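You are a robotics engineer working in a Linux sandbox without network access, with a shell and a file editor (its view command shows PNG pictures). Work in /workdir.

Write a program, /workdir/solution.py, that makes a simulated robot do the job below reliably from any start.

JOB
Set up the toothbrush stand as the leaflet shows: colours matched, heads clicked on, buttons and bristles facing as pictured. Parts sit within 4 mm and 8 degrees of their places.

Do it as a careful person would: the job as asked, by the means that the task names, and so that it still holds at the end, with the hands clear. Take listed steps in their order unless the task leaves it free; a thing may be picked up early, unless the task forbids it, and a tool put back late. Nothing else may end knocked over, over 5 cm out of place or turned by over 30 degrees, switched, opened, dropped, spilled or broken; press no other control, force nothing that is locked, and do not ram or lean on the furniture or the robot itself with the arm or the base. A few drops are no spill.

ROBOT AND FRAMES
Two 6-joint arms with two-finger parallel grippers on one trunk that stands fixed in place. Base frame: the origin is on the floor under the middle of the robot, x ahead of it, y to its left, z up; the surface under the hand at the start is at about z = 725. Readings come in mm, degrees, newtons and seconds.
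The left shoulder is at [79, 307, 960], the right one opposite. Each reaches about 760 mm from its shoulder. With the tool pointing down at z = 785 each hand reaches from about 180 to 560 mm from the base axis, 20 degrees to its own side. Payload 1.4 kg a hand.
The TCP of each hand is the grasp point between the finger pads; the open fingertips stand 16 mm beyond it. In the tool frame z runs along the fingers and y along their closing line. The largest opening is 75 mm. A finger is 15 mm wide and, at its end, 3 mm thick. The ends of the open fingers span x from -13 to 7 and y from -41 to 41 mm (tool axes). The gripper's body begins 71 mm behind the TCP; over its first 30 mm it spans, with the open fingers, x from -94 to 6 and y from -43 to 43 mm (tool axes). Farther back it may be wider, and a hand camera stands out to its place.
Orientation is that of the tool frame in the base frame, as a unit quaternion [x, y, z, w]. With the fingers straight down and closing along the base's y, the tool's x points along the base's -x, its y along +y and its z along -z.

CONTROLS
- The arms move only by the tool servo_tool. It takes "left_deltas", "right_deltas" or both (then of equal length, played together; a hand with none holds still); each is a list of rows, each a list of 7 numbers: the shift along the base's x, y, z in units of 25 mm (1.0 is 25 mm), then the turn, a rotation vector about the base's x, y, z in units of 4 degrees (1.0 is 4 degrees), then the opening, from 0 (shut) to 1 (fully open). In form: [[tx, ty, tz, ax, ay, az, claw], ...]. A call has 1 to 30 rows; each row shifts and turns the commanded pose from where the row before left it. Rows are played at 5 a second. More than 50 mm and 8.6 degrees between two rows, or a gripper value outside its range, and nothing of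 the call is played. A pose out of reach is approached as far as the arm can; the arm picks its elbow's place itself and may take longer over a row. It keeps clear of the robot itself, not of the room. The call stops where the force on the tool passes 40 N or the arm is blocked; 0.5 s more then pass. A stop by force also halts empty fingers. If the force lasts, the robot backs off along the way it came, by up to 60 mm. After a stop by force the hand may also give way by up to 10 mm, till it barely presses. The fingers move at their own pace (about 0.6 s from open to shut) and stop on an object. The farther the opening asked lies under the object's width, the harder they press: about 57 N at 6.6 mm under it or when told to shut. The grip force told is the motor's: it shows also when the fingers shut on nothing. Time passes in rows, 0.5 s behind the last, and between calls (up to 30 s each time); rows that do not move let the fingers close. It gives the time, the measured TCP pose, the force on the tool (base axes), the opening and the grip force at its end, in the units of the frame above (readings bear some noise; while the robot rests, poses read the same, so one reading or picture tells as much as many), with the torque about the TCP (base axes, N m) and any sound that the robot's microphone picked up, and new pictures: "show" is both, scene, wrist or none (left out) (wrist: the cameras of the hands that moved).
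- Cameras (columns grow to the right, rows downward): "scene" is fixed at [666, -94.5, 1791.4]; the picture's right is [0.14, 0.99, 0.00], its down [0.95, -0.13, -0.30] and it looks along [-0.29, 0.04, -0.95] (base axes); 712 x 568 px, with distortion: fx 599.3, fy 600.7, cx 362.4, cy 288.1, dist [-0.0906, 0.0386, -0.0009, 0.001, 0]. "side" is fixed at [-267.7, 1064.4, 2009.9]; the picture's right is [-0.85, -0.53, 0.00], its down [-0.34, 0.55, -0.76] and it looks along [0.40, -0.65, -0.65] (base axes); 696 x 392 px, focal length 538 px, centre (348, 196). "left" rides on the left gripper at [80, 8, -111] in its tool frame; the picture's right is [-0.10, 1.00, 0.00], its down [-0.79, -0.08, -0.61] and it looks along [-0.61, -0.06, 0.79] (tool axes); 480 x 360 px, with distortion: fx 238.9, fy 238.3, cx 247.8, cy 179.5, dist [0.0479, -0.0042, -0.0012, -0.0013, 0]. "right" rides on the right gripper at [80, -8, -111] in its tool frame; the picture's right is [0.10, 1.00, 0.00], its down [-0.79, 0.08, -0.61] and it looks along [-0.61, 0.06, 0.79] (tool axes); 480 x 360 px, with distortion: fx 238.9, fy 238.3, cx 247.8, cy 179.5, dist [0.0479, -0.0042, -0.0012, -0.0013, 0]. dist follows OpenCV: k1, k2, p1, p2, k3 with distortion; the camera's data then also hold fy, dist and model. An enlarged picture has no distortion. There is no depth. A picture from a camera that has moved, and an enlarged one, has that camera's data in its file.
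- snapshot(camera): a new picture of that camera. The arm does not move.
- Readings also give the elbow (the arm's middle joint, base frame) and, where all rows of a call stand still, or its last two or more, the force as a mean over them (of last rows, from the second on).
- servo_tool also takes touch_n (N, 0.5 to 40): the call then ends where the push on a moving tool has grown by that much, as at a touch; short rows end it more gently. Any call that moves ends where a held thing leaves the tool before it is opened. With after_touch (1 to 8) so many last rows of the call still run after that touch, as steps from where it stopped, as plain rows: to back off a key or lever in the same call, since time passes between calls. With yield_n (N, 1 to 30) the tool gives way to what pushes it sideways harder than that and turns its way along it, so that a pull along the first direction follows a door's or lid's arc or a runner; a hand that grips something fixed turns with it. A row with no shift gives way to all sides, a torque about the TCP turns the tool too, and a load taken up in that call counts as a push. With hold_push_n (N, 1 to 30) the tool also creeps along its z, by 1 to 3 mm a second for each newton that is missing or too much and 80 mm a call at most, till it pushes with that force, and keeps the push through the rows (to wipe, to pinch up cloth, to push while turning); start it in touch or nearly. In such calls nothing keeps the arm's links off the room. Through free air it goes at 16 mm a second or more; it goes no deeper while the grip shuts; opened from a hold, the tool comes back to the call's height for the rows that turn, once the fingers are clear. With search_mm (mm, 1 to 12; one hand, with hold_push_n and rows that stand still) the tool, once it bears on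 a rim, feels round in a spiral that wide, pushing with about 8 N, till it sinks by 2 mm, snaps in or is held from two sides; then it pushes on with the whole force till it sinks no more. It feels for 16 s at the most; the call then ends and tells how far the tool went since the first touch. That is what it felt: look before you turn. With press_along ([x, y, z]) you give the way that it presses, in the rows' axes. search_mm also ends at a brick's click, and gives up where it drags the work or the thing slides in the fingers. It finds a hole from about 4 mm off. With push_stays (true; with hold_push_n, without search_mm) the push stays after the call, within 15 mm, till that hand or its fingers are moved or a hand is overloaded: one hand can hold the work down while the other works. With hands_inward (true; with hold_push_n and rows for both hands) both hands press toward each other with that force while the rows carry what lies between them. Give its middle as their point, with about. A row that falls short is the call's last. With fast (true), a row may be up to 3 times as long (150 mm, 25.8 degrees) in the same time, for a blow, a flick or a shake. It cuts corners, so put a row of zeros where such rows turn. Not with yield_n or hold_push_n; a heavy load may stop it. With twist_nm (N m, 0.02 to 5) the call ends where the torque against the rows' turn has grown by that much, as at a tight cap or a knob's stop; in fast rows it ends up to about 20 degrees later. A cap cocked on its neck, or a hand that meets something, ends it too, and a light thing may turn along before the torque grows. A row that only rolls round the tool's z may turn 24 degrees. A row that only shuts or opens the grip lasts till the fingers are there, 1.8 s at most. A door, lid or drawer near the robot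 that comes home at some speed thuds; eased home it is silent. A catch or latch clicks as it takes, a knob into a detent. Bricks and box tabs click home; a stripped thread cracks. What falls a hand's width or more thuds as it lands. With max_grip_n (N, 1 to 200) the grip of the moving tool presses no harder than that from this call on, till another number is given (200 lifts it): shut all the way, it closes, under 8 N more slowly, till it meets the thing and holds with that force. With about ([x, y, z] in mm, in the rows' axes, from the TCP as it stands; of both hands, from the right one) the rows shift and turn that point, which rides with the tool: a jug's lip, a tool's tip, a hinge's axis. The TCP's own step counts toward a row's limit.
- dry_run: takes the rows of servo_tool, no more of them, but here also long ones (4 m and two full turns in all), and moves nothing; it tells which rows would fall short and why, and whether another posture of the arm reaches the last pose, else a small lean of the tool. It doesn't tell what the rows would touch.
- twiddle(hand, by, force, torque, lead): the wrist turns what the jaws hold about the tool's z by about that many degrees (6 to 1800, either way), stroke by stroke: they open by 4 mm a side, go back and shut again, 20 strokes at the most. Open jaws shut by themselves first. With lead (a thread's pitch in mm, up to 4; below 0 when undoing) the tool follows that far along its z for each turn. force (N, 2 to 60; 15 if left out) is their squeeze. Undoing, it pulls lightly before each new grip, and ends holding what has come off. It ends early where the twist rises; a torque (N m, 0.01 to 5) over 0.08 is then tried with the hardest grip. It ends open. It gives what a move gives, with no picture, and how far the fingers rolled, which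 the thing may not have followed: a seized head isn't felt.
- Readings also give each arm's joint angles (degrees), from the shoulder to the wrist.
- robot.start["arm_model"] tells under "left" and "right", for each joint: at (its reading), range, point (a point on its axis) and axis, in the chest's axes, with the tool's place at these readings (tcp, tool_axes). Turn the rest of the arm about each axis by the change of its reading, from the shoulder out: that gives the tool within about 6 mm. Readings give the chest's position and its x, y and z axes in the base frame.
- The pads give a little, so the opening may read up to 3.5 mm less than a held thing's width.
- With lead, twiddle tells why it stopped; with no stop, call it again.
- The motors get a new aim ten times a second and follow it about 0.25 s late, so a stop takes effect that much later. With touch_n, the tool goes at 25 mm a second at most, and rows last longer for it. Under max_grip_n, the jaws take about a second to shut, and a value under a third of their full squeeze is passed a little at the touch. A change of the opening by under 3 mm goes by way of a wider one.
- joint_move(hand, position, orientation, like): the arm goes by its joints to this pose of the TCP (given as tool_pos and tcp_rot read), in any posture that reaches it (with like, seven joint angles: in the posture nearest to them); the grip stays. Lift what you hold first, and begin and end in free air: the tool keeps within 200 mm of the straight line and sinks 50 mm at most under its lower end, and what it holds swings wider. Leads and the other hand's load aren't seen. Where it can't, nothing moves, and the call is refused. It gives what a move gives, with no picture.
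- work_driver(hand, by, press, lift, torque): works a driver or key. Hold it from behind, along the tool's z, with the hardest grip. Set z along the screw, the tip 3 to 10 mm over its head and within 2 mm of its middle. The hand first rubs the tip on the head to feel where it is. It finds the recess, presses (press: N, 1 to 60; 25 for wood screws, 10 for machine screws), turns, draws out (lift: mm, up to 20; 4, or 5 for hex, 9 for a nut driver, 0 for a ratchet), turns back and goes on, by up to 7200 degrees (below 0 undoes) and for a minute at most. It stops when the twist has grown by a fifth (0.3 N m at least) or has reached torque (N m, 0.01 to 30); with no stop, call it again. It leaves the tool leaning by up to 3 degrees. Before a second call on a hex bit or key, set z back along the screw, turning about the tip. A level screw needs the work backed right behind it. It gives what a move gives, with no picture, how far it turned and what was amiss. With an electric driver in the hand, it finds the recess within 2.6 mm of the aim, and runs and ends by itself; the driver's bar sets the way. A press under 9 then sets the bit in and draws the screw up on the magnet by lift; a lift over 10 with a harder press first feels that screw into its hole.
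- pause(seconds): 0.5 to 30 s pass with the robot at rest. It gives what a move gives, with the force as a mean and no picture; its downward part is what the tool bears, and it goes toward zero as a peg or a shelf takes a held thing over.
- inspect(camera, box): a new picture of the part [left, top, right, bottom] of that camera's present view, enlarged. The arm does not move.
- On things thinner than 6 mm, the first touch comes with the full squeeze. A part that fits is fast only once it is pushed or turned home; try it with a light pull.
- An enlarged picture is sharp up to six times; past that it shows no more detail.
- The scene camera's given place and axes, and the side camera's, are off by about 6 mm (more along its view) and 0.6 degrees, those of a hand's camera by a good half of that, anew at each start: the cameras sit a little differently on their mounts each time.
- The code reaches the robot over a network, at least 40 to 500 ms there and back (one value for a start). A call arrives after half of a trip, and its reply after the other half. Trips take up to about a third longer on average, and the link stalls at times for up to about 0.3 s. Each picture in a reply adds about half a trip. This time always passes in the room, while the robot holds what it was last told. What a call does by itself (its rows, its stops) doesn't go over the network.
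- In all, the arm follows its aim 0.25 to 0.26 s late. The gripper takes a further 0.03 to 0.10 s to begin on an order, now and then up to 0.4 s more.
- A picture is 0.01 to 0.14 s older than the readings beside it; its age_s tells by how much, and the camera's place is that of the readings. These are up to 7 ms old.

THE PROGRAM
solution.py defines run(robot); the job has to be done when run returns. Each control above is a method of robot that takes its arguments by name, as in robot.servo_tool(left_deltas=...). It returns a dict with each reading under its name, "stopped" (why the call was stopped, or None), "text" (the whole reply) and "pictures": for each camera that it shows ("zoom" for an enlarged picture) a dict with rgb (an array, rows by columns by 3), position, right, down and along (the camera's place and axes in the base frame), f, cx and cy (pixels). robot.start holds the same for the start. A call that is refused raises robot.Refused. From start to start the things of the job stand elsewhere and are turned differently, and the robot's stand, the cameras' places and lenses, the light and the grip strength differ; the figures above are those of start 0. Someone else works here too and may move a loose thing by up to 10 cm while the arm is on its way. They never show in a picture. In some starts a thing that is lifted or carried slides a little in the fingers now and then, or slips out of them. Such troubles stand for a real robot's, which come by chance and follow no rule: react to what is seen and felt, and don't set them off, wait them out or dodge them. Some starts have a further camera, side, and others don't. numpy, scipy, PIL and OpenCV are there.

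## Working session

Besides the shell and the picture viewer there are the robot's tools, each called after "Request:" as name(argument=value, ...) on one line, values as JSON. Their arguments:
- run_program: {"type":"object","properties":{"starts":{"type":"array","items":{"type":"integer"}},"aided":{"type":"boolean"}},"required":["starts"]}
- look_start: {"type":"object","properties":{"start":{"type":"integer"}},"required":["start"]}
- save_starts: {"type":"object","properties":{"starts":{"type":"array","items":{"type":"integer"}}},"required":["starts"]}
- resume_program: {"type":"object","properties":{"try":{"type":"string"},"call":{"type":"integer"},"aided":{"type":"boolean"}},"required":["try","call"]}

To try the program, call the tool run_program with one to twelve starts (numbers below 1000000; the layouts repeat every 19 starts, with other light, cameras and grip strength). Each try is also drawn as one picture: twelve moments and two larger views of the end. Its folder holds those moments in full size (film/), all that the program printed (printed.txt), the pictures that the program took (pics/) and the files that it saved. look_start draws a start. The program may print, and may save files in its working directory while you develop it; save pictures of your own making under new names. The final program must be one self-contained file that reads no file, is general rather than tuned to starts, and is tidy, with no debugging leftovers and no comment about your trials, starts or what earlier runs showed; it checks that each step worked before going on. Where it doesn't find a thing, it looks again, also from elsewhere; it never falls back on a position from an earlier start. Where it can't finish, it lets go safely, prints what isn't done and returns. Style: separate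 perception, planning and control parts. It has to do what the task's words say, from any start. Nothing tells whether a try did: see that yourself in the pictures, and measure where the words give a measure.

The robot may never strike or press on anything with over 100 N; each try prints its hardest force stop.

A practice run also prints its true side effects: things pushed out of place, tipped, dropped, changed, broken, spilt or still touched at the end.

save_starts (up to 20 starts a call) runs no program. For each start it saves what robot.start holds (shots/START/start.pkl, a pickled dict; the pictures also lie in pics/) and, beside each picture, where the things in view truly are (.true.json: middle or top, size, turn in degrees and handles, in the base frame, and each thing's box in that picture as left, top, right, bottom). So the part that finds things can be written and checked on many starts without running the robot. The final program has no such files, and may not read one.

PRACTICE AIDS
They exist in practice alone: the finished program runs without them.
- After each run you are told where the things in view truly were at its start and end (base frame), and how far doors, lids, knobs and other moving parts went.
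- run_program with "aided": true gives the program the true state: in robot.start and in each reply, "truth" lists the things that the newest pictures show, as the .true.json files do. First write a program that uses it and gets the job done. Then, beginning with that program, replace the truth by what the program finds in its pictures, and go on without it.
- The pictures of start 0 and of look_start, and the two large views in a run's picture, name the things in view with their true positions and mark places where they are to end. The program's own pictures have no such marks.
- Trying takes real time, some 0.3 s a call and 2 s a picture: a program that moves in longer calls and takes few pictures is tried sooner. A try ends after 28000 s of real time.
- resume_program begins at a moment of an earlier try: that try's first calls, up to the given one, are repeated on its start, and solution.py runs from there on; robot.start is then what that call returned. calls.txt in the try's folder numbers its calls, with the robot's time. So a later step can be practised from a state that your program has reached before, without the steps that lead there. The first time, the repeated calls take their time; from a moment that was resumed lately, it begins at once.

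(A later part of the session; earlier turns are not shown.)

```bash
cd /workdir; ls; ls dev src; wc -l src/*.py; cat src/10_geometry.py src/20_models.py
```

```text
dev
pics
runs
shots
solution.py
src
start0
tmp
dev:
__pycache__
armov.py
bench.py
brief.sh
btnfit.py
calib.py
ctl.py
data.py
dbg1.py
drops.json
droptest.py
dump.py
ed.py
exp1.py
exp2.py
feas.py
feas2.py
harness.py
headfit.py
inhand.py
kin.py
lag.py
lag2.py
layout.py
load.py
offline.py
pic.py
resume.py
rim.py
shape.json
shape.py
sheet.py
show.sh
stripes.py
stripes_data.py
topdown.py
tracer.py
track.py
tufts.py
use.sh
worst.py
yawbad.py
yawtest.py
yawtest2.py

src:
10_geometry.py
20_models.py
30_belief.py
40_vision.py
50_scene.py
60_reach.py
62_transfer.py
64_stand.py
70_driver.py
80_worker.py
90_job.py
   173 src/10_geometry.py
   167 src/20_models.py
   166 src/30_belief.py
   295 src/40_vision.py
   388 src/50_scene.py
   225 src/60_reach.py
   183 src/62_transfer.py
   139 src/64_stand.py
   105 src/70_driver.py
   408 src/80_worker.py
   200 src/90_job.py
  2449 total
import contextlib
import functools
import itertools

import cv2
import numpy as np
from scipy import ndimage
from scipy.sparse.csgraph import dijkstra
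from scipy.spatial import ConvexHull, KDTree
from scipy.spatial.distance import cdist
from scipy.spatial.transform import Rotation

# =====================================================================
# Geometry. Poses are 4 x 4 matrices in mm; a twist is (shift, turn in rad).
# =====================================================================

DEG = np.pi / 180
UP = np.array([0.0, 0.0, 1.0])


def norm(vectors):
    return np.linalg.norm(vectors, axis=-1)


def unit(vectors):
    return vectors / np.maximum(norm(vectors), 1e-9)[..., None]


def wrap(degrees):
    return (degrees + 180) % 360 - 180


def frame(rotation=np.eye(3), position=(0, 0, 0)):
    rotation, position = np.asarray(rotation, float), np.asarray(position, float)
    pose = np.zeros(np.broadcast_shapes(rotation.shape[:-2], position.shape[:-1]) + (4, 4))
    pose[..., :3, :3], pose[..., :3, 3], pose[..., 3, 3] = rotation, position, 1
    return pose


def shift(x=0.0, y=0.0, z=0.0):
    return frame(position=np.stack(np.broadcast_arrays(x, y, z), -1))


def turn(axis, degrees):
    """Pose turned about axis 'x', 'y' or 'z'; degrees may be an array."""
    angle = np.asarray(degrees, float) * DEG
    i, j = {'x': (1, 2), 'y': (2, 0), 'z': (0, 1)}[axis]
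    pose = np.tile(np.eye(4), angle.shape + (1, 1))
    pose[..., i, i] = pose[..., j, j] = np.cos(angle)
    pose[..., j, i], pose[..., i, j] = np.sin(angle), -np.sin(angle)
    return pose


def inverse(pose):
    back = np.swapaxes(pose[..., :3, :3], -1, -2)
    return frame(back, -(back @ pose[..., :3, 3:])[..., 0])


def apply(pose, points):
    """Points (n, 3) carried by one pose or by each of a stack of poses."""
    return points @ np.swapaxes(pose[..., :3, :3], -1, -2) + pose[..., None, :3, 3]


def from_twist(twist):
    return frame(Rotation.from_rotvec(twist[3:]).as_matrix(), twist[:3])


def to_twist(pose):
    return np.r_[pose[:3, 3], Rotation.from_matrix(pose[:3, :3]).as_rotvec()]


def adjoint(pose):
    """Carries a twist from the pose's own axes into those it is given in."""
    rotation = pose[:3, :3]
    matrix = np.zeros((6, 6))
    matrix[:3, :3] = matrix[3:, 3:] = rotation
    matrix[:3, 3:] = np.cross(pose[:3, 3], rotation.T).T
    return matrix


def gap_between(a, b):
    """Shift (mm) and rotation vector (degrees) from pose a to pose b, in base axes."""
    return b[:3, 3] - a[:3, 3], Rotation.from_matrix(b[:3, :3] @ a[:3, :3].T).as_rotvec() / DEG


def moved(pose, offset=(0, 0, 0), rotation=(0, 0, 0)):
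    """The pose shifted, and turned about its own origin, in base axes."""
    spin = Rotation.from_rotvec(np.asarray(rotation, float) * DEG).as_matrix()
    return frame(spin @ pose[..., :3, :3], pose[..., :3, 3] + offset)


def yaw_of(pose):
    return np.arctan2(pose[..., 1, 0], pose[..., 0, 0]) / DEG


def unturned(pose, like):
    """The pose, turned about its own z so as to lie nearest to another."""
    return pose @ turn('z', yaw_of(inverse(pose) @ like))


def lean_of(pose):
    return np.arccos(np.clip(pose[..., 2, 2], -1, 1)) / DEG


def spread(xy, z, lean, yaw):
    """Standard deviations of a twist from mm and degrees."""
    return np.array([xy, xy, z, lean * DEG, lean * DEG, yaw * DEG])


def carried(deviation, pose):
    """The covariance of a twist whose standard deviations are given in the axes of this pose."""
    root = adjoint(pose) * deviation
    return root @ root.T


# ---------------------------------------------------------------------
# The arms: base yaw, shoulder, elbow, wrist pitch, wrist yaw, roll (degrees)
# ---------------------------------------------------------------------

HANDS = ('left', 'right')
OTHER = {'left': 'right', 'right': 'left'}
ARM_BASE = {'left': np.array([60.0, 300.0, 960.0]), 'right': np.array([60.0, -300.0, 960.0])}
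SHOULDER, UPPER_ARM, FOREARM, WRIST, HAND = 20.0, 264.0, (245.0, 60.0), 74.0, (166.3, 44.0)
JOINT_AXES = 'zyyyzx'
JOINT_LOW = np.array([-148, -88, -88, -88, -88, -118])
JOINT_HIGH = np.array([148, 118, 85, 88, 88, 118])
LINKS = [shift(SHOULDER), shift(z=UPPER_ARM), shift(FOREARM[0], 0, FOREARM[1]), shift(WRIST), shift(),
         shift(HAND[0], 0, -HAND[1]) @ turn('y', 90)]


def arm_frames(hand, joints):
    """The frames of the six joints and, last, the tool."""
    pose, frames = frame(position=ARM_BASE[hand]), []
    for index, (axis, link) in enumerate(zip(JOINT_AXES, LINKS)):
        pose = pose @ turn(axis, joints[..., index])
        frames.append(pose)
        pose = pose @ link
    return frames + [pose]


def arm_jacobian(hand, joints):
    """Twist of the tool in its own axes for one radian of each joint."""
    *frames, tool = arm_frames(hand, joints)
    axes = np.array([pose[:3, 'xyz'.index(axis)] for pose, axis in zip(frames, JOINT_AXES)])
    levers = tool[:3, 3] - np.array([pose[:3, 3] for pose in frames])
    return np.vstack([(np.cross(axes, levers) @ tool[:3, :3]).T, (axes @ tool[:3, :3]).T])


def arm_joints(hand, tool):
    """Joint angles for tool poses, and how far (mm) the wrist is inside its reach."""
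    centre = tool[..., :3, 3] - HAND[1] * tool[..., :3, 0] - HAND[0] * tool[..., :3, 2] - ARM_BASE[hand]
    yaw = np.arctan2(centre[..., 1], centre[..., 0]) / DEG
    wrist = turn('z', -yaw) @ tool @ turn('y', -90)
    pitch = np.arctan2(-wrist[..., 2, 0], wrist[..., 0, 0])
    swing = np.arcsin(np.clip(wrist[..., 1, 0], -1, 1))
    roll = np.arctan2(-wrist[..., 1, 2], wrist[..., 1, 1])
    out = norm(centre[..., :2]) - SHOULDER - WRIST * np.cos(pitch)
    up = centre[..., 2] + WRIST * np.sin(pitch)
    span, forearm = np.hypot(out, up), np.hypot(*FOREARM)
    rise = np.arctan2(up, out) + np.arccos(np.clip(
        (UPPER_ARM ** 2 + span ** 2 - forearm ** 2) / (2 * UPPER_ARM * span), -1, 1))
    slope = np.arctan2(FOREARM[1], FOREARM[0]) - np.arctan2(up - UPPER_ARM * np.sin(rise),
                                                            out - UPPER_ARM * np.cos(rise))
    shoulder = np.pi / 2 - rise
    joints = np.stack([yaw * DEG, shoulder, slope - shoulder, pitch - slope, swing, roll], -1) / DEG
    return wrap(joints), UPPER_ARM + forearm - span


def tool_pose(position, heading, tilt):
    """Fingers down, leaning forward by tilt toward the heading, closing level."""
    return frame((turn('z', heading) @ turn('y', 180 - np.asarray(tilt)))[..., :3, :3], position)


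# =====================================================================
# Models: every thing is a list of convex solids in its own frame, with the
# origin in the middle of its foot, z up and the front toward -y.
# =====================================================================

TABLE_Z = 725.0
COLOURS = ('green', 'orange', 'purple')


class Solid:
    """A convex solid of one colour. The outline of a traced one is matched in pictures."""

    def __init__(self, colour, points, traced=True):
        hull = ConvexHull(points)
        self.colour, self.traced = colour, traced
        self.points = np.asarray(points, float)[hull.vertices]
        self.planes = np.unique(hull.equations.round(4), axis=0)
        self.centre = (self.points.min(0) + self.points.max(0)) / 2
        self.radius = norm(self.points - self.centre).max()

    def cloud(self):
        """Points all over the surface, some millimetres apart."""
        spacing, points = np.clip(self.radius / 22, 5, 12), [self.points]
        for a, b, c in self.points[ConvexHull(self.points).simplices]:
            u, v = np.meshgrid(*[np.linspace(0, 1, int(1.5 * norm(end - a) / spacing) + 2) for end in (b, c)])
            points.append(a + np.c_[u[u + v < 1.001], v[u + v < 1.001]] @ [b - a, c - a])
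        points = np.vstack(points)
        return points[np.unique((points / spacing).round(), axis=0, return_index=True)[1]]

    def bounds(self):
        """A few planes that enclose the solid."""
        if len(self.planes) <= 26:
            return self.planes
        normals = unit(np.array([n for n in itertools.product((-1, 0, 1), repeat=3) if any(n)], float))
        return np.c_[normals, -(normals @ self.points.T).max(1)]

    def entry(self, origin, rays):
        """Where each unit ray from the origin enters the solid; inf where it misses."""
        depth = np.full(len(rays), np.inf)
        offset = self.centre - origin
        near = offset @ offset - (rays @ offset) ** 2 < self.radius ** 2
        if near.any():
            slope = rays[near] @ self.planes[:, :3].T
            reach = -(self.planes[:, :3] @ origin + self.planes[:, 3]) / np.where(slope == 0, 1e-9, slope)
            enter = np.where(slope < 0, reach, -np.inf).max(1)
            leave = np.where(slope >= 0, reach, np.inf).min(1)
            depth[near] = np.where((enter < leave) & (enter > 0), enter, np.inf)
        return depth


def lathe(colour, profile, pose=np.eye(4), traced=True):
    """Solid of revolution from (radius, height) pairs."""
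    angles = np.linspace(0, 2 * np.pi, 48 if traced else 12, endpoint=False)
    rims = [np.c_[radius * np.cos(angles), radius * np.sin(angles), np.full(len(angles), z)]
            for radius, z in profile]
    return Solid(colour, apply(pose, np.vstack(rims)), traced)


def block(colour, xs, ys, zs, traced=True):
    return Solid(colour, np.array(list(itertools.product(xs, ys, zs)), float), traced)


def plate(colour, length, width, bottom, top, bevel):
    cuts = ((bevel, 0, bevel), (0, bevel, bevel), (bevel, bevel, 0))
    return Solid(colour, np.array([(sx * (length / 2 - dx), sy * (width / 2 - dy), z) for dx, dy, dz in cuts
                                   for sx in (-1, 1) for sy in (-1, 1) for z in (bottom + dz, top - dz)]))


def facing_front(z):
    """Pose whose z points to the front at this height."""
    return shift(z=z) @ turn('x', 90)


SOCKET_X = {'green': -117.5, 'orange': -62.5, 'purple': -7.5, 'white': 47.5}
PEG_X, STAND_FLOOR, RIM_TOP, SOCKET_TOP, PEG_TOP = 112.5, 12.0, 17.0, 35.0, 60.0
HOLDER_X, HOLDER_FLOOR, HOLDER_TOP = (-65.0, 0.0, 65.0), 6.0, 20.0
RACK_X, RACK_Y, RACK_FLOOR, RACK_TOP = (-50.0, 0.0, 50.0), 27.5, 8.0, 22.0
SHOULDER_Z, NECK_Z, HANDLE_TOP, BUTTON_Z = 122.0, 130.0, 148.0, 81.4


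def stand_solids():
    sockets = [lathe(colour, [(radius, STAND_FLOOR), (radius, SOCKET_TOP)], shift(x))
               for (colour, x), radius in zip(SOCKET_X.items(), (18.7, 18.7, 18.7, 19.2))]
    return [plate('slate', 305, 80, 0, STAND_FLOOR, 1.5), *sockets,
            lathe('slate', [(33, STAND_FLOOR), (33, RIM_TOP)], shift(PEG_X), traced=False),
            lathe('steel', [(6, STAND_FLOOR), (6, PEG_TOP)], shift(PEG_X), traced=False)]


def holder_solids():
    cups = [lathe('white', [(19, 4), (19, HOLDER_TOP)], shift(x), traced=False) for x in HOLDER_X]
    return [plate('white', 200, 70, 1, 4, 0.5), *cups]


def rack_solids():
    pegs = [lathe('white', [(2.5, RACK_FLOOR), (2.5, RACK_TOP)], shift(x, y), traced=False)
            for x in RACK_X for y in (-RACK_Y, RACK_Y)]
    return [plate('sky', 150, 100, RACK_FLOOR - 3, RACK_FLOOR, 1), *pegs]


def handle_solids(colour):
    return [lathe(colour, [(13.5, 0), (13.5, 90), (12, 110.5), (9.4, SHOULDER_Z)]),
            lathe('white', [(5, SHOULDER_Z), (5, NECK_Z - 1), (4, NECK_Z)]),
            lathe('steel', [(1.9, NECK_Z), (1.9, HANDLE_TOP)], traced=False),
            lathe('white', [(5.25, 13.4), (5.25, 14.2)], facing_front(BUTTON_Z))]


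def ring_solids(colour):
    return [lathe(colour, [(9, 0), (9, 8)])]


def head_solids():
    return [lathe('white', [(7.1, 0), (6.45, 21), (3.9, 32.4)]), lathe('white', [(3.9, 32.4), (3.1, 70.3)]),
            lathe('white', [(6.3, -1), (6.3, 4.2)], facing_front(64.2)),
            lathe('bristle', [(6.1, 4.2), (6.1, 12.7)], facing_front(64.2))]


def dispenser_solids():
    return [lathe('white', [(14, 0), (14, 33)]), lathe('teal', [(14, 33), (14, 43)]),
            lathe('white', [(14, 43), (14, 95), (12, 98)]), lathe('teal', [(12, 98), (12, 107.5), (9.2, 116)])]


def beaker_solids():
    return [lathe('yellow', [(28, 0), (23.8, 75), (23, 76)])]


def leaflet_solids():
    return [Solid('white', np.array([(x, y, z) for x in (-210, 210) for y, z in ((0, 0), (193, 0), (135, 265))]), False)]


def finger_solids(side, offset=0.0):
    """One finger in the tool's axes with its pad at y = side * offset."""
    def piece(sections, traced):
        return Solid('dark', np.array([(x, side * (y + offset), z) for z, xs, ys in sections for x in xs for y in ys]),
                     traced)

    knuckle, middle = (-12, (-31, 6.5), (0, 6.7)), (-40, (-58, 6.5), (1.8, 18.5))
    return [piece([(16, (-3.5, 5.5), (0.3, 2.3)), (14.5, (-6, 6.5), (0, 3)), knuckle], True),
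            piece([knuckle, middle], False),
            piece([middle, (-53, (-90, 6.5), (2.6, 24)), (-66, (-94, 6.5), (3, 24))], False)]


def hand_solids(hand):
    """The gripper without its fingers, and the camera on its stalk, in the tool's axes."""
    y = 8 if hand == 'left' else -8
    camera = apply(shift(80, y, -111) @ turn('y', -38), np.array(list(itertools.product((-13, 13), (-13, 13), (-22, 6)))))
    return [block('dark', (-94, 8), (-43, 43), (-101, -66), traced=False),
            block('dark', (-98, -14), (-30, 30), (-200, -101), traced=False),
            block('dark', (-14, 66), (min(y, 0) - 6, max(y, 0) + 6), (-128, -106), traced=False),
            Solid('dark', camera, False)]


FINGER_SOLIDS = {side: finger_solids(side) for side in (-1, 1)}


def placed_fingers(tool, opening):
    return [(solid, tool @ shift(y=side * opening / 2)) for side, solids in FINGER_SOLIDS.items() for solid in solids]


# Upper arm, forearm and wrist, each with the number of the joint frame that carries it.
ARM_SOLIDS = [(1, block('dark', (-38, 38), (-45, 45), (-30, 300), traced=False)),
              (2, block('dark', (-35, 280), (-42, 42), (20, 98), traced=False)),
              (3, block('dark', (-35, 112), (-38, 38), (-32, 98), traced=False))]
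BEAM = block('dark', (90, 152), (-432, 432), (798, 862), traced=False)      # the front of what carries the arms
```

```bash
cd /workdir; cat src/30_belief.py src/40_vision.py
```

```text
# =====================================================================
# Perception, part 1: one Kalman filter over the errors of the arms and the
# cameras and over the poses of all things.
# =====================================================================


class Node:
    """A frame that hangs on a parent (None: the room) and may have solids."""

    def __init__(self, name, local, parent=None, solids=()):
        self.name, self.local, self.parent, self.solids = name, local, parent, list(solids)
        self.slots = None

    @property
    def pose(self):
        return self.local if self.parent is None else self.parent.pose @ self.local

    def jacobian(self, size):
        """Twist of this frame, in its own axes, for a change of each state."""
        matrix = np.zeros((6, size))
        if self.parent is not None:
            matrix += adjoint(inverse(self.local)) @ self.parent.jacobian(size)
        if self.slots is not None:
            matrix[:, self.slots] += np.eye(6)
        return matrix

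    def correct(self, change):
        self.local = self.local @ from_twist(change)

    @property
    def root(self):
        return self if self.parent is None else self.parent.root

    def rides_on(self, node):
        return self is node or (self.parent is not None and self.parent.rides_on(node))


class Hand(Node):
    """The true tool frame. Its states are the joints' offsets, a steady error and a drifting error in base
    axes, and the play of the base joint."""

    DEVIATION = np.r_[np.full(6, 1.6 * DEG), spread(6.5, 6.5, 0.6, 0.6), spread(1.6, 1.6, 0.25, 0.25), 0.1 * DEG]

    def __init__(self, name, reading):
        super().__init__(name, reading, solids=hand_solids(name))
        self.errors, self.reading, self.opening, self.held = np.zeros(len(self.DEVIATION)), reading, 0.0, None

    def _bend(self, joints):
        """How far the joints truly are from what their motors read."""
        pitch, bend = joints[..., 1:4].sum(-1) * DEG, np.zeros(joints.shape) + self.errors[:6] / DEG
        bend[..., 0] += self.errors[18] / DEG
        bend[..., 3] += 0.8 * np.cos(pitch)
        bend[..., 4] -= 0.84 * np.sin(pitch) * np.sin(joints[..., 4] * DEG)
        return bend

    def frames_at(self, joints):
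        """The true frames of the links and, last, of the tool at these motor readings."""
        error = self.errors[6:12] + self.errors[12:18]
        return [moved(pose, error[:3], error[3:] / DEG) for pose in arm_frames(self.name, joints + self._bend(joints))]

    def joints_for(self, poses):
        """What the motors must read for the tool to be truly at these poses; nan where it is out of reach."""
        error = self.errors[6:12] + self.errors[12:18]
        joints, slack = arm_joints(self.name, moved(poses, -error[:3], -error[3:] / DEG))
        joints = joints - self._bend(joints - self._bend(joints))
        return np.where(slack[..., None] > 0, joints, np.nan)

    @property
    def joints(self):
        return arm_joints(self.name, self.reading)[0]

    def jacobian(self, size):
        joints = arm_jacobian(self.name, self.joints + self._bend(self.joints))
        base = adjoint(frame(self.local[:3, :3].T))
        matrix = np.zeros((6, size))
        matrix[:, self.slots] = np.hstack([joints, base, base, joints[:, :1]])
        return matrix

    def correct(self, change):
        self.errors = self.errors + change
        self.local = self.frames_at(self.joints)[-1]

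    def take_reading(self, reading, belief):
        offset, rotation = gap_between(self.reading, reading)
        self.reading = reading
        way = norm(offset) + 3 * norm(rotation)
        keep = np.ones(len(self.errors))
        if way > 0.6:
            keep[12:18], keep[18] = np.exp(-way / 400), np.exp(-way / 1.5)
        belief.fade(self, keep, self.DEVIATION)
        self.correct((keep - 1) * self.errors)

    def fingers(self):
        return finger_solids(-1, self.opening / 2) + finger_solids(1, self.opening / 2)

    def placed(self, joints=None, opening=None):
        """All solids of this arm with their poses, as it is now or at other readings."""
        frames = self.frames_at(self.joints if joints is None else joints)
        return ([(solid, frames[link]) for link, solid in ARM_SOLIDS] + [(solid, frames[-1]) for solid in self.solids]
                + placed_fingers(frames[-1], self.opening if opening is None else opening))


class Belief:
    def __init__(self):
        self.nodes, self.covariance = [], np.zeros((0, 0))

    def add(self, node, deviation):
        size = len(self.covariance)
        node.slots = np.arange(size, size + len(deviation))
        self.covariance = np.pad(self.covariance, (0, len(deviation)))
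        self.nodes.append(node)
        self.loosen(node, deviation)
        return node

    def loosen(self, node, deviation):
        """Adds doubt, given as standard deviations or as a covariance."""
        self.covariance[np.ix_(node.slots, node.slots)] += deviation if deviation.ndim == 2 else np.diag(deviation ** 2)

    def fade(self, node, keep, deviation):
        """Keeps only a share of what is known of each of the node's states."""
        self.covariance[node.slots, :] *= keep[:, None]
        self.covariance[:, node.slots] *= keep
        self.loosen(node, deviation * np.sqrt(1 - keep ** 2))

    def reset(self, node, parent, local, deviation):
        """Forgets all that was known of a node and starts it anew."""
        node.parent, node.local = parent, local
        self.fade(node, np.zeros(6), np.zeros(6))
        self.loosen(node, deviation)

    def relative(self, node, reference):
        """Pose of the node in the reference's frame (None: the room), with its Jacobian."""
        size = len(self.covariance)
        if reference is None:
            return node.pose, node.jacobian(size)
        pose = inverse(reference.pose) @ node.pose
        return pose, node.jacobian(size) - adjoint(inverse(pose)) @ reference.jacobian(size)

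    def doubt(self, node, reference):
        jacobian = self.relative(node, reference)[1]
        return jacobian @ self.covariance @ jacobian.T

    def hang(self, node, parent, change=np.eye(4)):
        """From now on the node moves with this parent; it stays where it is, but for a change in its own axes."""
        local, jacobian = self.relative(node, parent)
        node.parent, node.local, jacobian = parent, local @ change, adjoint(inverse(change)) @ jacobian
        self.covariance[node.slots, :] = jacobian @ self.covariance
        self.covariance[:, node.slots] = self.covariance @ jacobian.T

    def update(self, jacobian, information, pull):
        """Takes in a measurement of jacobian @ state, given as information and information @ value."""
        shared = self.covariance @ jacobian.T
        gain = shared @ np.linalg.inv(np.eye(len(pull)) + information @ jacobian @ shared)
        change = gain @ pull
        self.covariance -= gain @ information @ shared.T
        self.covariance = (self.covariance + self.covariance.T) / 2
        for node in self.nodes:
            node.correct(change[node.slots])

    def pin(self, node, reference, pose, deviation):
        """Takes in that the node lies at this pose in the reference's frame."""
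        now, jacobian = self.relative(node, reference)
        information = np.diag(1 / np.square(deviation))
        self.update(jacobian, information, information @ to_twist(inverse(now) @ pose))


# =====================================================================
# Perception, part 2: colours in a picture, and outlines matched to it.
# =====================================================================

# Colours as (log red/green, log blue/green, log brightness) against the table's wood: mean, deviation.
PALETTE = {
    'wood': ((0.005, -0.005, -0.06), (0.03, 0.04, 0.2)),
    'green': ((-0.52, -0.08, -0.6), (0.12, 0.08, 0.33)),
    'orange': ((0.34, -0.31, -0.55), (0.08, 0.11, 0.33)),
    'purple': ((0.09, 0.63, -0.6), (0.06, 0.11, 0.33)),
    'yellow': ((0.0, -0.41, -0.2), (0.04, 0.08, 0.28)),
    'teal': ((-0.59, 0.35, -0.26), (0.1, 0.045, 0.22)),
    'blue': ((-0.5, 0.55, -0.8), (0.13, 0.08, 0.42)),
    'white': ((-0.12, 0.19, 0.05), (0.035, 0.045, 0.27)),
    'sky': ((-0.275, 0.3, 0.02), (0.03, 0.03, 0.17)),
    'slate': ((-0.16, 0.26, -0.62), (0.028, 0.04, 0.22)),
    'black': ((-0.1, 0.18, -1.25), (0.04, 0.06, 0.33)),
}
# Mixtures of those, and which one stands for a solid's colour when it may lie in the shade.
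MIXTURES = {'dark': ('slate', 'black'), 'grey': ('white', 'slate', 'black'), 'bristle': ('blue', 'white'),
            'tufts': ('blue', 'white', 'slate', 'black'), 'tube': ('teal', 'white', 'slate')}
SHADED = {'slate': 'dark', 'white': 'grey', 'bristle': 'tufts'}


def colour_features(rgb):
    logs = np.log(np.asarray(rgb, np.float32) + 6)
    red, green, blue = logs[..., 0], logs[..., 1], logs[..., 2]
    return np.stack([red - green, blue - green, (red + green + blue) / 3], -1)


def wood_colour(pictures):
    """The commonest warm colour in the pictures: the table, which serves as the white balance."""
    features = np.vstack([colour_features(picture['rgb'][::4, ::4]).reshape(-1, 3) for picture in pictures])
    warm = features[(features[:, 0] - features[:, 1] > 0.24) & (features[:, 2] > 4.0)]
    if not len(warm):
        return None
    colour = np.median(warm, 0)
    for _ in range(5):
        colour = np.median(warm[np.argsort(norm((warm - colour) * (1, 1, 0.1)))[:len(warm) // 2 + 1]], 0)
    return colour


def picture_pose(picture):
    axes = np.column_stack([picture['right'], picture['down'], picture['along']])
    return frame(Rotation.from_matrix(axes).as_matrix(), picture['position'])


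def sample(image, pixels):
    """Bilinear samples of an image at an array (..., 2) of pixels."""
    flat = pixels.reshape(-1, 2).astype(np.float32)
    rows = np.resize(flat, (len(flat) // 1024 + 1, 1024, 2))
    values = cv2.remap(image, rows, None, cv2.INTER_LINEAR, borderMode=cv2.BORDER_REPLICATE)
    return values.reshape(-1, *image.shape[2:])[:len(flat)].reshape(pixels.shape[:-1] + image.shape[2:])


class View:
    """A picture without distortion, with each pixel's share in each colour."""

    def __init__(self, picture, camera, wood):
        self.camera, self.focal = camera, float(picture['f'])
        self.centre = np.array([picture['cx'], picture['cy']]) - 0.5
        self.rgb = picture['rgb'].astype(np.float32)
        self.size = np.array(self.rgb.shape[1::-1])
        valid = np.ones(self.rgb.shape[:2], np.float32)
        if picture.get('dist') is not None:
            lens, ideal = (np.array([[self.focal, 0, self.centre[0]], [0, fy, self.centre[1]], [0, 0, 1]])
                           for fy in (picture['fy'], self.focal))
            maps = cv2.initUndistortRectifyMap(lens, np.array(picture['dist'], float), None, ideal,
                                               tuple(map(int, self.size)), cv2.CV_32FC1)
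            self.rgb = cv2.remap(self.rgb, *maps, cv2.INTER_CUBIC, borderMode=cv2.BORDER_REPLICATE).clip(0, 255)
            valid = cv2.remap(valid, *maps, cv2.INTER_NEAREST)
        self.inland = cv2.erode(valid, np.ones((9, 9), np.uint8), borderValue=0)
        self.features = colour_features(cv2.GaussianBlur(self.rgb, (0, 0), 0.7)) - wood.astype(np.float32)
        likelihood = {name: (1 + np.square((self.features - np.float32(mean)) / np.float32(deviation)).sum(-1) / 8)
                      ** -5.5 / np.float32(np.prod(deviation)) for name, (mean, deviation) in PALETTE.items()}
        total = sum(likelihood.values()) + 0.5
        self.share = {name: value / total for name, value in likelihood.items()}
        self.share.update({name: sum(self.share[part] for part in parts) for name, parts in MIXTURES.items()})

    def project(self, points):
        return self.centre + self.focal * points[..., :2] / np.maximum(points[..., 2:], 1)

    def rays(self, pixels):
        flat = (pixels - self.centre) / self.focal
        return unit(np.concatenate([flat, np.ones(flat.shape[:-1] + (1,))], -1))

    def contains(self, pixels):
        return sample(self.inland, pixels.clip(-1, 2000)) > 0.5

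    def silhouette(self, solid, pose):
        """The outline of a solid as a convex polygon; None if it reaches behind the camera."""
        seen = apply(pose, solid.points)
        return cv2.convexHull(self.project(seen).astype(np.float32)) if seen[:, 2].min() > 10 else None

    def mask(self, placed):
        """The pixels that these solids cover."""
        image = np.zeros(self.rgb.shape[:2], np.uint8)
        for solid, pose in placed:
            if (polygon := self.silhouette(solid, pose)) is not None:
                cv2.fillConvexPoly(image, polygon.round().astype(np.int32), 1)
        return image

    def blobs(self, colour, hidden):
        """The largest patches of one colour, as convex polygons."""
        image = ((self.share[colour] > 0.5) & (hidden == 0) & (self.inland > 0)).astype(np.uint8)
        contours = cv2.findContours(image, cv2.RETR_LIST, cv2.CHAIN_APPROX_SIMPLE)[0]
        hulls = [cv2.convexHull(contour).astype(np.float32) for contour in contours
                 if cv2.contourArea(contour, oriented=True) < -8]
        return sorted(hulls, key=cv2.contourArea)[::-1][:30]

    def motion(self, pose, points):
        """How the pixels of a thing's points move with its twist: (n, 2, 6)."""
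        seen = apply(pose, points)
        lens = np.zeros((len(points), 2, 3))
        lens[:, 0, 0] = lens[:, 1, 1] = 1
        lens[:, :, 2] = -seen[:, :2] / seen[:, 2:]
        linear = lens * (self.focal / seen[:, 2])[:, None, None] @ pose[:3, :3]
        return np.concatenate([linear, np.cross(points[:, None], linear)], -1)


def first_hits(rays, placed):
    """For rays from the camera: depth and index of the nearest of (solid, pose in the camera's frame)."""
    depth, index = np.full(len(rays), np.inf), np.full(len(rays), -1)
    for number, (solid, pose) in enumerate(placed):
        entry = solid.entry(-pose[:3, 3] @ pose[:3, :3], rays @ pose[:3, :3])
        nearer = entry < depth
        depth[nearer], index[nearer] = entry[nearer], number
    return depth, index


class Outline:
    """Points on the visible outline of a thing, with outward normals and the colour inside."""

    def __init__(self, view, solids, pose, others):
        placed = [(solid, pose) for solid in solids] + others
        pieces = [piece for number, solid in enumerate(solids)
                  if solid.traced and (piece := self._trace(view, solid, pose, number)) is not None]
        if not pieces:
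            self.points = np.zeros((0, 3))
            return
        points, normals, owner, inset, pitch = (np.concatenate(column) for column in zip(*pieces))
        seen = apply(pose, points)
        pixels, step = view.project(seen), normals * inset[:, None]
        depth, hit = first_hits(view.rays(np.vstack([pixels - step, pixels + step])), placed)
        inner, outer = np.split(hit, 2)
        colours = np.array([solid.colour for solid, _ in placed] + ['nothing'])
        covered = (outer >= len(solids)) & (depth[len(points):] < norm(seen) - 4)
        inside, outside = colours[owner], colours[outer]
        keep = (inner == owner) & (outside != inside) & ~covered
        keep &= ~(np.isin(inside, list(SHADED)) & np.isin(outside, ('dark', 'bristle')))
        keep &= ~((inside == 'bristle') & np.isin(outside, list(SHADED)))
        self.points, self.normals, self.inset, self.pitch = points[keep], normals[keep], inset[keep], pitch[keep]
        self.owner, self.rough = owner[keep], np.where(inside[keep] == 'bristle', 0.35, 0.08)
        self.colours = np.array([own if beside in SHADED else SHADED.get(own, own)
                                 for own, beside in zip(inside[keep], outside[keep])])

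    @staticmethod
    def _trace(view, solid, pose, number):
        seen = apply(pose, solid.points)
        if seen[:, 2].min() < 10:
            return None
        pixels = view.project(seen)
        order = cv2.convexHull(pixels.astype(np.float32), returnPoints=False).ravel()
        corners, ends = pixels[order], np.roll(order, -1)
        sides = pixels[ends] - corners
        lengths = norm(sides)
        thickness = 2 * cv2.contourArea(corners.astype(np.float32)) / lengths.sum()
        spacing = np.clip(min(lengths.sum(), 1500) / 120, 2, None)
        along = np.arange(spacing / 2, lengths.sum(), spacing)
        side = np.searchsorted(np.cumsum(lengths), along)
        part = (along - (np.cumsum(lengths) - lengths)[side]) / lengths[side]
        first, last = order[side], ends[side]
        part = part * seen[first, 2] / (part * seen[first, 2] + (1 - part) * seen[last, 2])
        points = solid.points[first] + part[:, None] * (solid.points[last] - solid.points[first])
        normals = unit(sides[side]) @ [[0, -1], [1, 0]]
        seen = apply(pose, points)
        keep = view.contains(view.project(seen))
        if thickness < 1.2 or not keep.any():
            return None
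        count = keep.sum()
        return (points[keep], normals[keep], np.full(count, number),
                np.full(count, np.clip(0.5 * thickness, 1.3, 3.0)), spacing * seen[keep, 2] / view.focal)

    def __len__(self):
        return len(self.points)

    def shares(self, view, pixels):
        """Each point's own colour's share at pixels (n, ..., 2)."""
        values = np.zeros(pixels.shape[:-1], np.float32)
        for colour in set(self.colours):
            chosen = self.colours == colour
            values[chosen] = sample(view.share[colour], pixels[chosen])
        return values

    def sides(self, view, pixels, least=0.0):
        """The share of its own colour just inside and just outside each point, at pixels (n, k, 2)."""
        step = (self.normals * np.maximum(self.inset, least)[:, None])[:, None]
        return self.shares(view, pixels - step), self.shares(view, pixels + step)

    def edges(self, view, pixels, reach):
        """The best edge near each pixel along its normal: offset and quality from 0 to 1."""
        offsets = np.arange(-2 * reach - 3, 2 * reach + 3.1, 0.5)
        line = pixels[:, None] + offsets[:, None] * self.normals[:, None]
        across = (self.normals @ [[0, 1], [-1, 0]])[:, None]
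        profile = sum(sample(view.rgb, line + side * across) for side in (-0.8, 0, 0.8)) / 3
        slope = 2 * ndimage.gaussian_filter1d(profile, 1.5, axis=1, order=1)
        strength = np.sqrt(np.square(slope).sum(-1) - 0.6 * np.square(slope.sum(-1)) / 3)
        before, middle, after = strength[:, :-2], strength[:, 1:-1], strength[:, 2:]
        inside, outside = self.sides(view, line[:, 1:-1])
        quality = ((middle > before) & (middle >= after)) * middle ** 2 / (middle ** 2 + 6) \
            * np.sqrt((inside * (1 - 0.95 * outside)).clip(0, 1))
        best = (quality * np.sqrt(middle) * np.exp(-0.5 * (offsets[1:-1] / reach) ** 2)).argmax(1)
        at = np.arange(len(best)), best
        fine = 0.25 * (before[at] - after[at]) / np.minimum(before[at] - 2 * middle[at] + after[at], -1e-6)
        return offsets[1:-1][best] + fine.clip(-0.25, 0.25), quality[at]


class Match:
    """A thing's outline fitted to a view, starting from its expected pose in the camera's frame.

    twist is the correction to that pose, information what the view tells of it, support the share of the
    visible outline that was found, and filled the share that has the thing's colour inside."""

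    def __init__(self, view, solids, pose, doubt, others):
        self.twist, self.information, self.support, self.count = np.zeros(6), np.zeros((6, 6)), 0.0, 0
        self.pull, self.surprise, self.filled, self.found = np.zeros(6), 0.0, 0.0, np.zeros(0, bool)
        outline = Outline(view, solids, pose, others)
        if len(outline) < 8:
            return
        prior = np.linalg.inv(doubt + np.diag(spread(0.02, 0.02, 0.01, 0.01) ** 2))
        slide, blur = self._slide(view, outline, pose, doubt)
        for round_, reach in enumerate((np.clip(blur, 2.5, 12), np.clip(blur / 2, 2, 6), 2.0, 1.5)):
            now = pose @ from_twist(self.twist)
            if round_ in (1, 3):
                outline = Outline(view, solids, now, others)
                if len(outline) < 8:
                    self.count = 0
                    return
            self._fit(view, outline, now, prior, slide if round_ == 0 else np.zeros(2), reach)
        self.outline, self.surprise = outline, self.twist @ prior @ self.twist
        self.certain = self.count >= 60 or (blur < 2 and norm(slide) < 4)

    def blurred(self, deviation):
        """Information and pull with the model's own error taken into account."""
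        share = np.linalg.inv(np.eye(6) + self.information * deviation ** 2)
        return share @ self.information, share @ self.pull

    @staticmethod
    def _slide(view, outline, pose, doubt):
        """The shift of the whole outline that fits best, and how much it may still be out of shape."""
        motion = view.motion(pose, outline.points)
        common = motion.mean(0)
        scatter = common @ doubt @ common.T + np.eye(2)
        rest = np.einsum('ni,nij->nj', outline.normals, motion - common)
        blur = 1.5 * np.sqrt(np.percentile(np.einsum('ni,ij,nj->n', rest, doubt, rest), 80))
        pixels = view.project(apply(pose, outline.points))
        slide, span = np.zeros(2), np.minimum(3.5 * np.sqrt(np.diag(scatter)), 150)
        while True:
            step = max(1.0, span.max() / 16)
            slides = slide + np.stack(np.meshgrid(*[np.arange(-(s // step), s // step + 1) * step for s in span]),
                                      -1).reshape(-1, 2)
            inside, outside = outline.sides(view, pixels[:, None] + slides, 0.7 * max(step, blur))
            score = (inside - outside).mean(0)
            score -= 0.008 * np.einsum('ni,ij,nj->n', slides, np.linalg.inv(scatter), slides)
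            slide = slides[score.argmax()]
            if step <= 1.5:
                return slide, blur
            span = np.full(2, 1.5 * step)

    def _fit(self, view, outline, now, prior, slide, reach):
        seen = apply(now, outline.points)
        offsets, quality = outline.edges(view, view.project(seen) + slide, reach)
        rows = np.einsum('ni,nij->nj', outline.normals, view.motion(now, outline.points))
        wanted = offsets + outline.normals @ slide + rows @ self.twist
        rows = np.c_[rows, np.ones(len(rows))]                  # the last unknown: how far all edges swell
        noise = np.hypot(0.3, outline.rough * view.focal / seen[:, 2])
        weight = quality * np.minimum(outline.pitch / 8, 1) / noise ** 2
        prior = np.pad(prior, (0, 1))
        prior[6, 6] = 1 / (0.3 ** 2 + (0.12 * view.focal / seen[:, 2].mean()) ** 2)
        miss = offsets
        for scale in np.geomspace(2 * reach, max(reach / 2, 0.7), 6):
            trust = weight / (1 + (miss / np.maximum(scale, 1.5 * noise)) ** 2) ** 2
            normal, pull = rows.T * trust @ rows, rows.T * trust @ wanted
            solution = np.linalg.solve(normal + prior, pull)
            miss = wanted - rows @ solution
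        swell = normal[:6, 6] / (normal[6, 6] + prior[6, 6])
        self.twist = solution[:6]
        self.information, self.pull = normal[:6, :6] - np.outer(swell, normal[6, :6]), pull[:6] - swell * pull[6]
        self.found = (quality > 0.25) & (np.abs(miss) < np.maximum(1.2, 3 * noise))
        inside, outside = outline.sides(view, view.project(seen)[:, None])
        self.count = (self.found | (np.minimum(inside, outside)[:, 0] < 0.5)).sum()
        self.filled = inside.mean()
        self.support, self.miss = self.found.sum() / max(self.count, 1), miss + solution[6]
```

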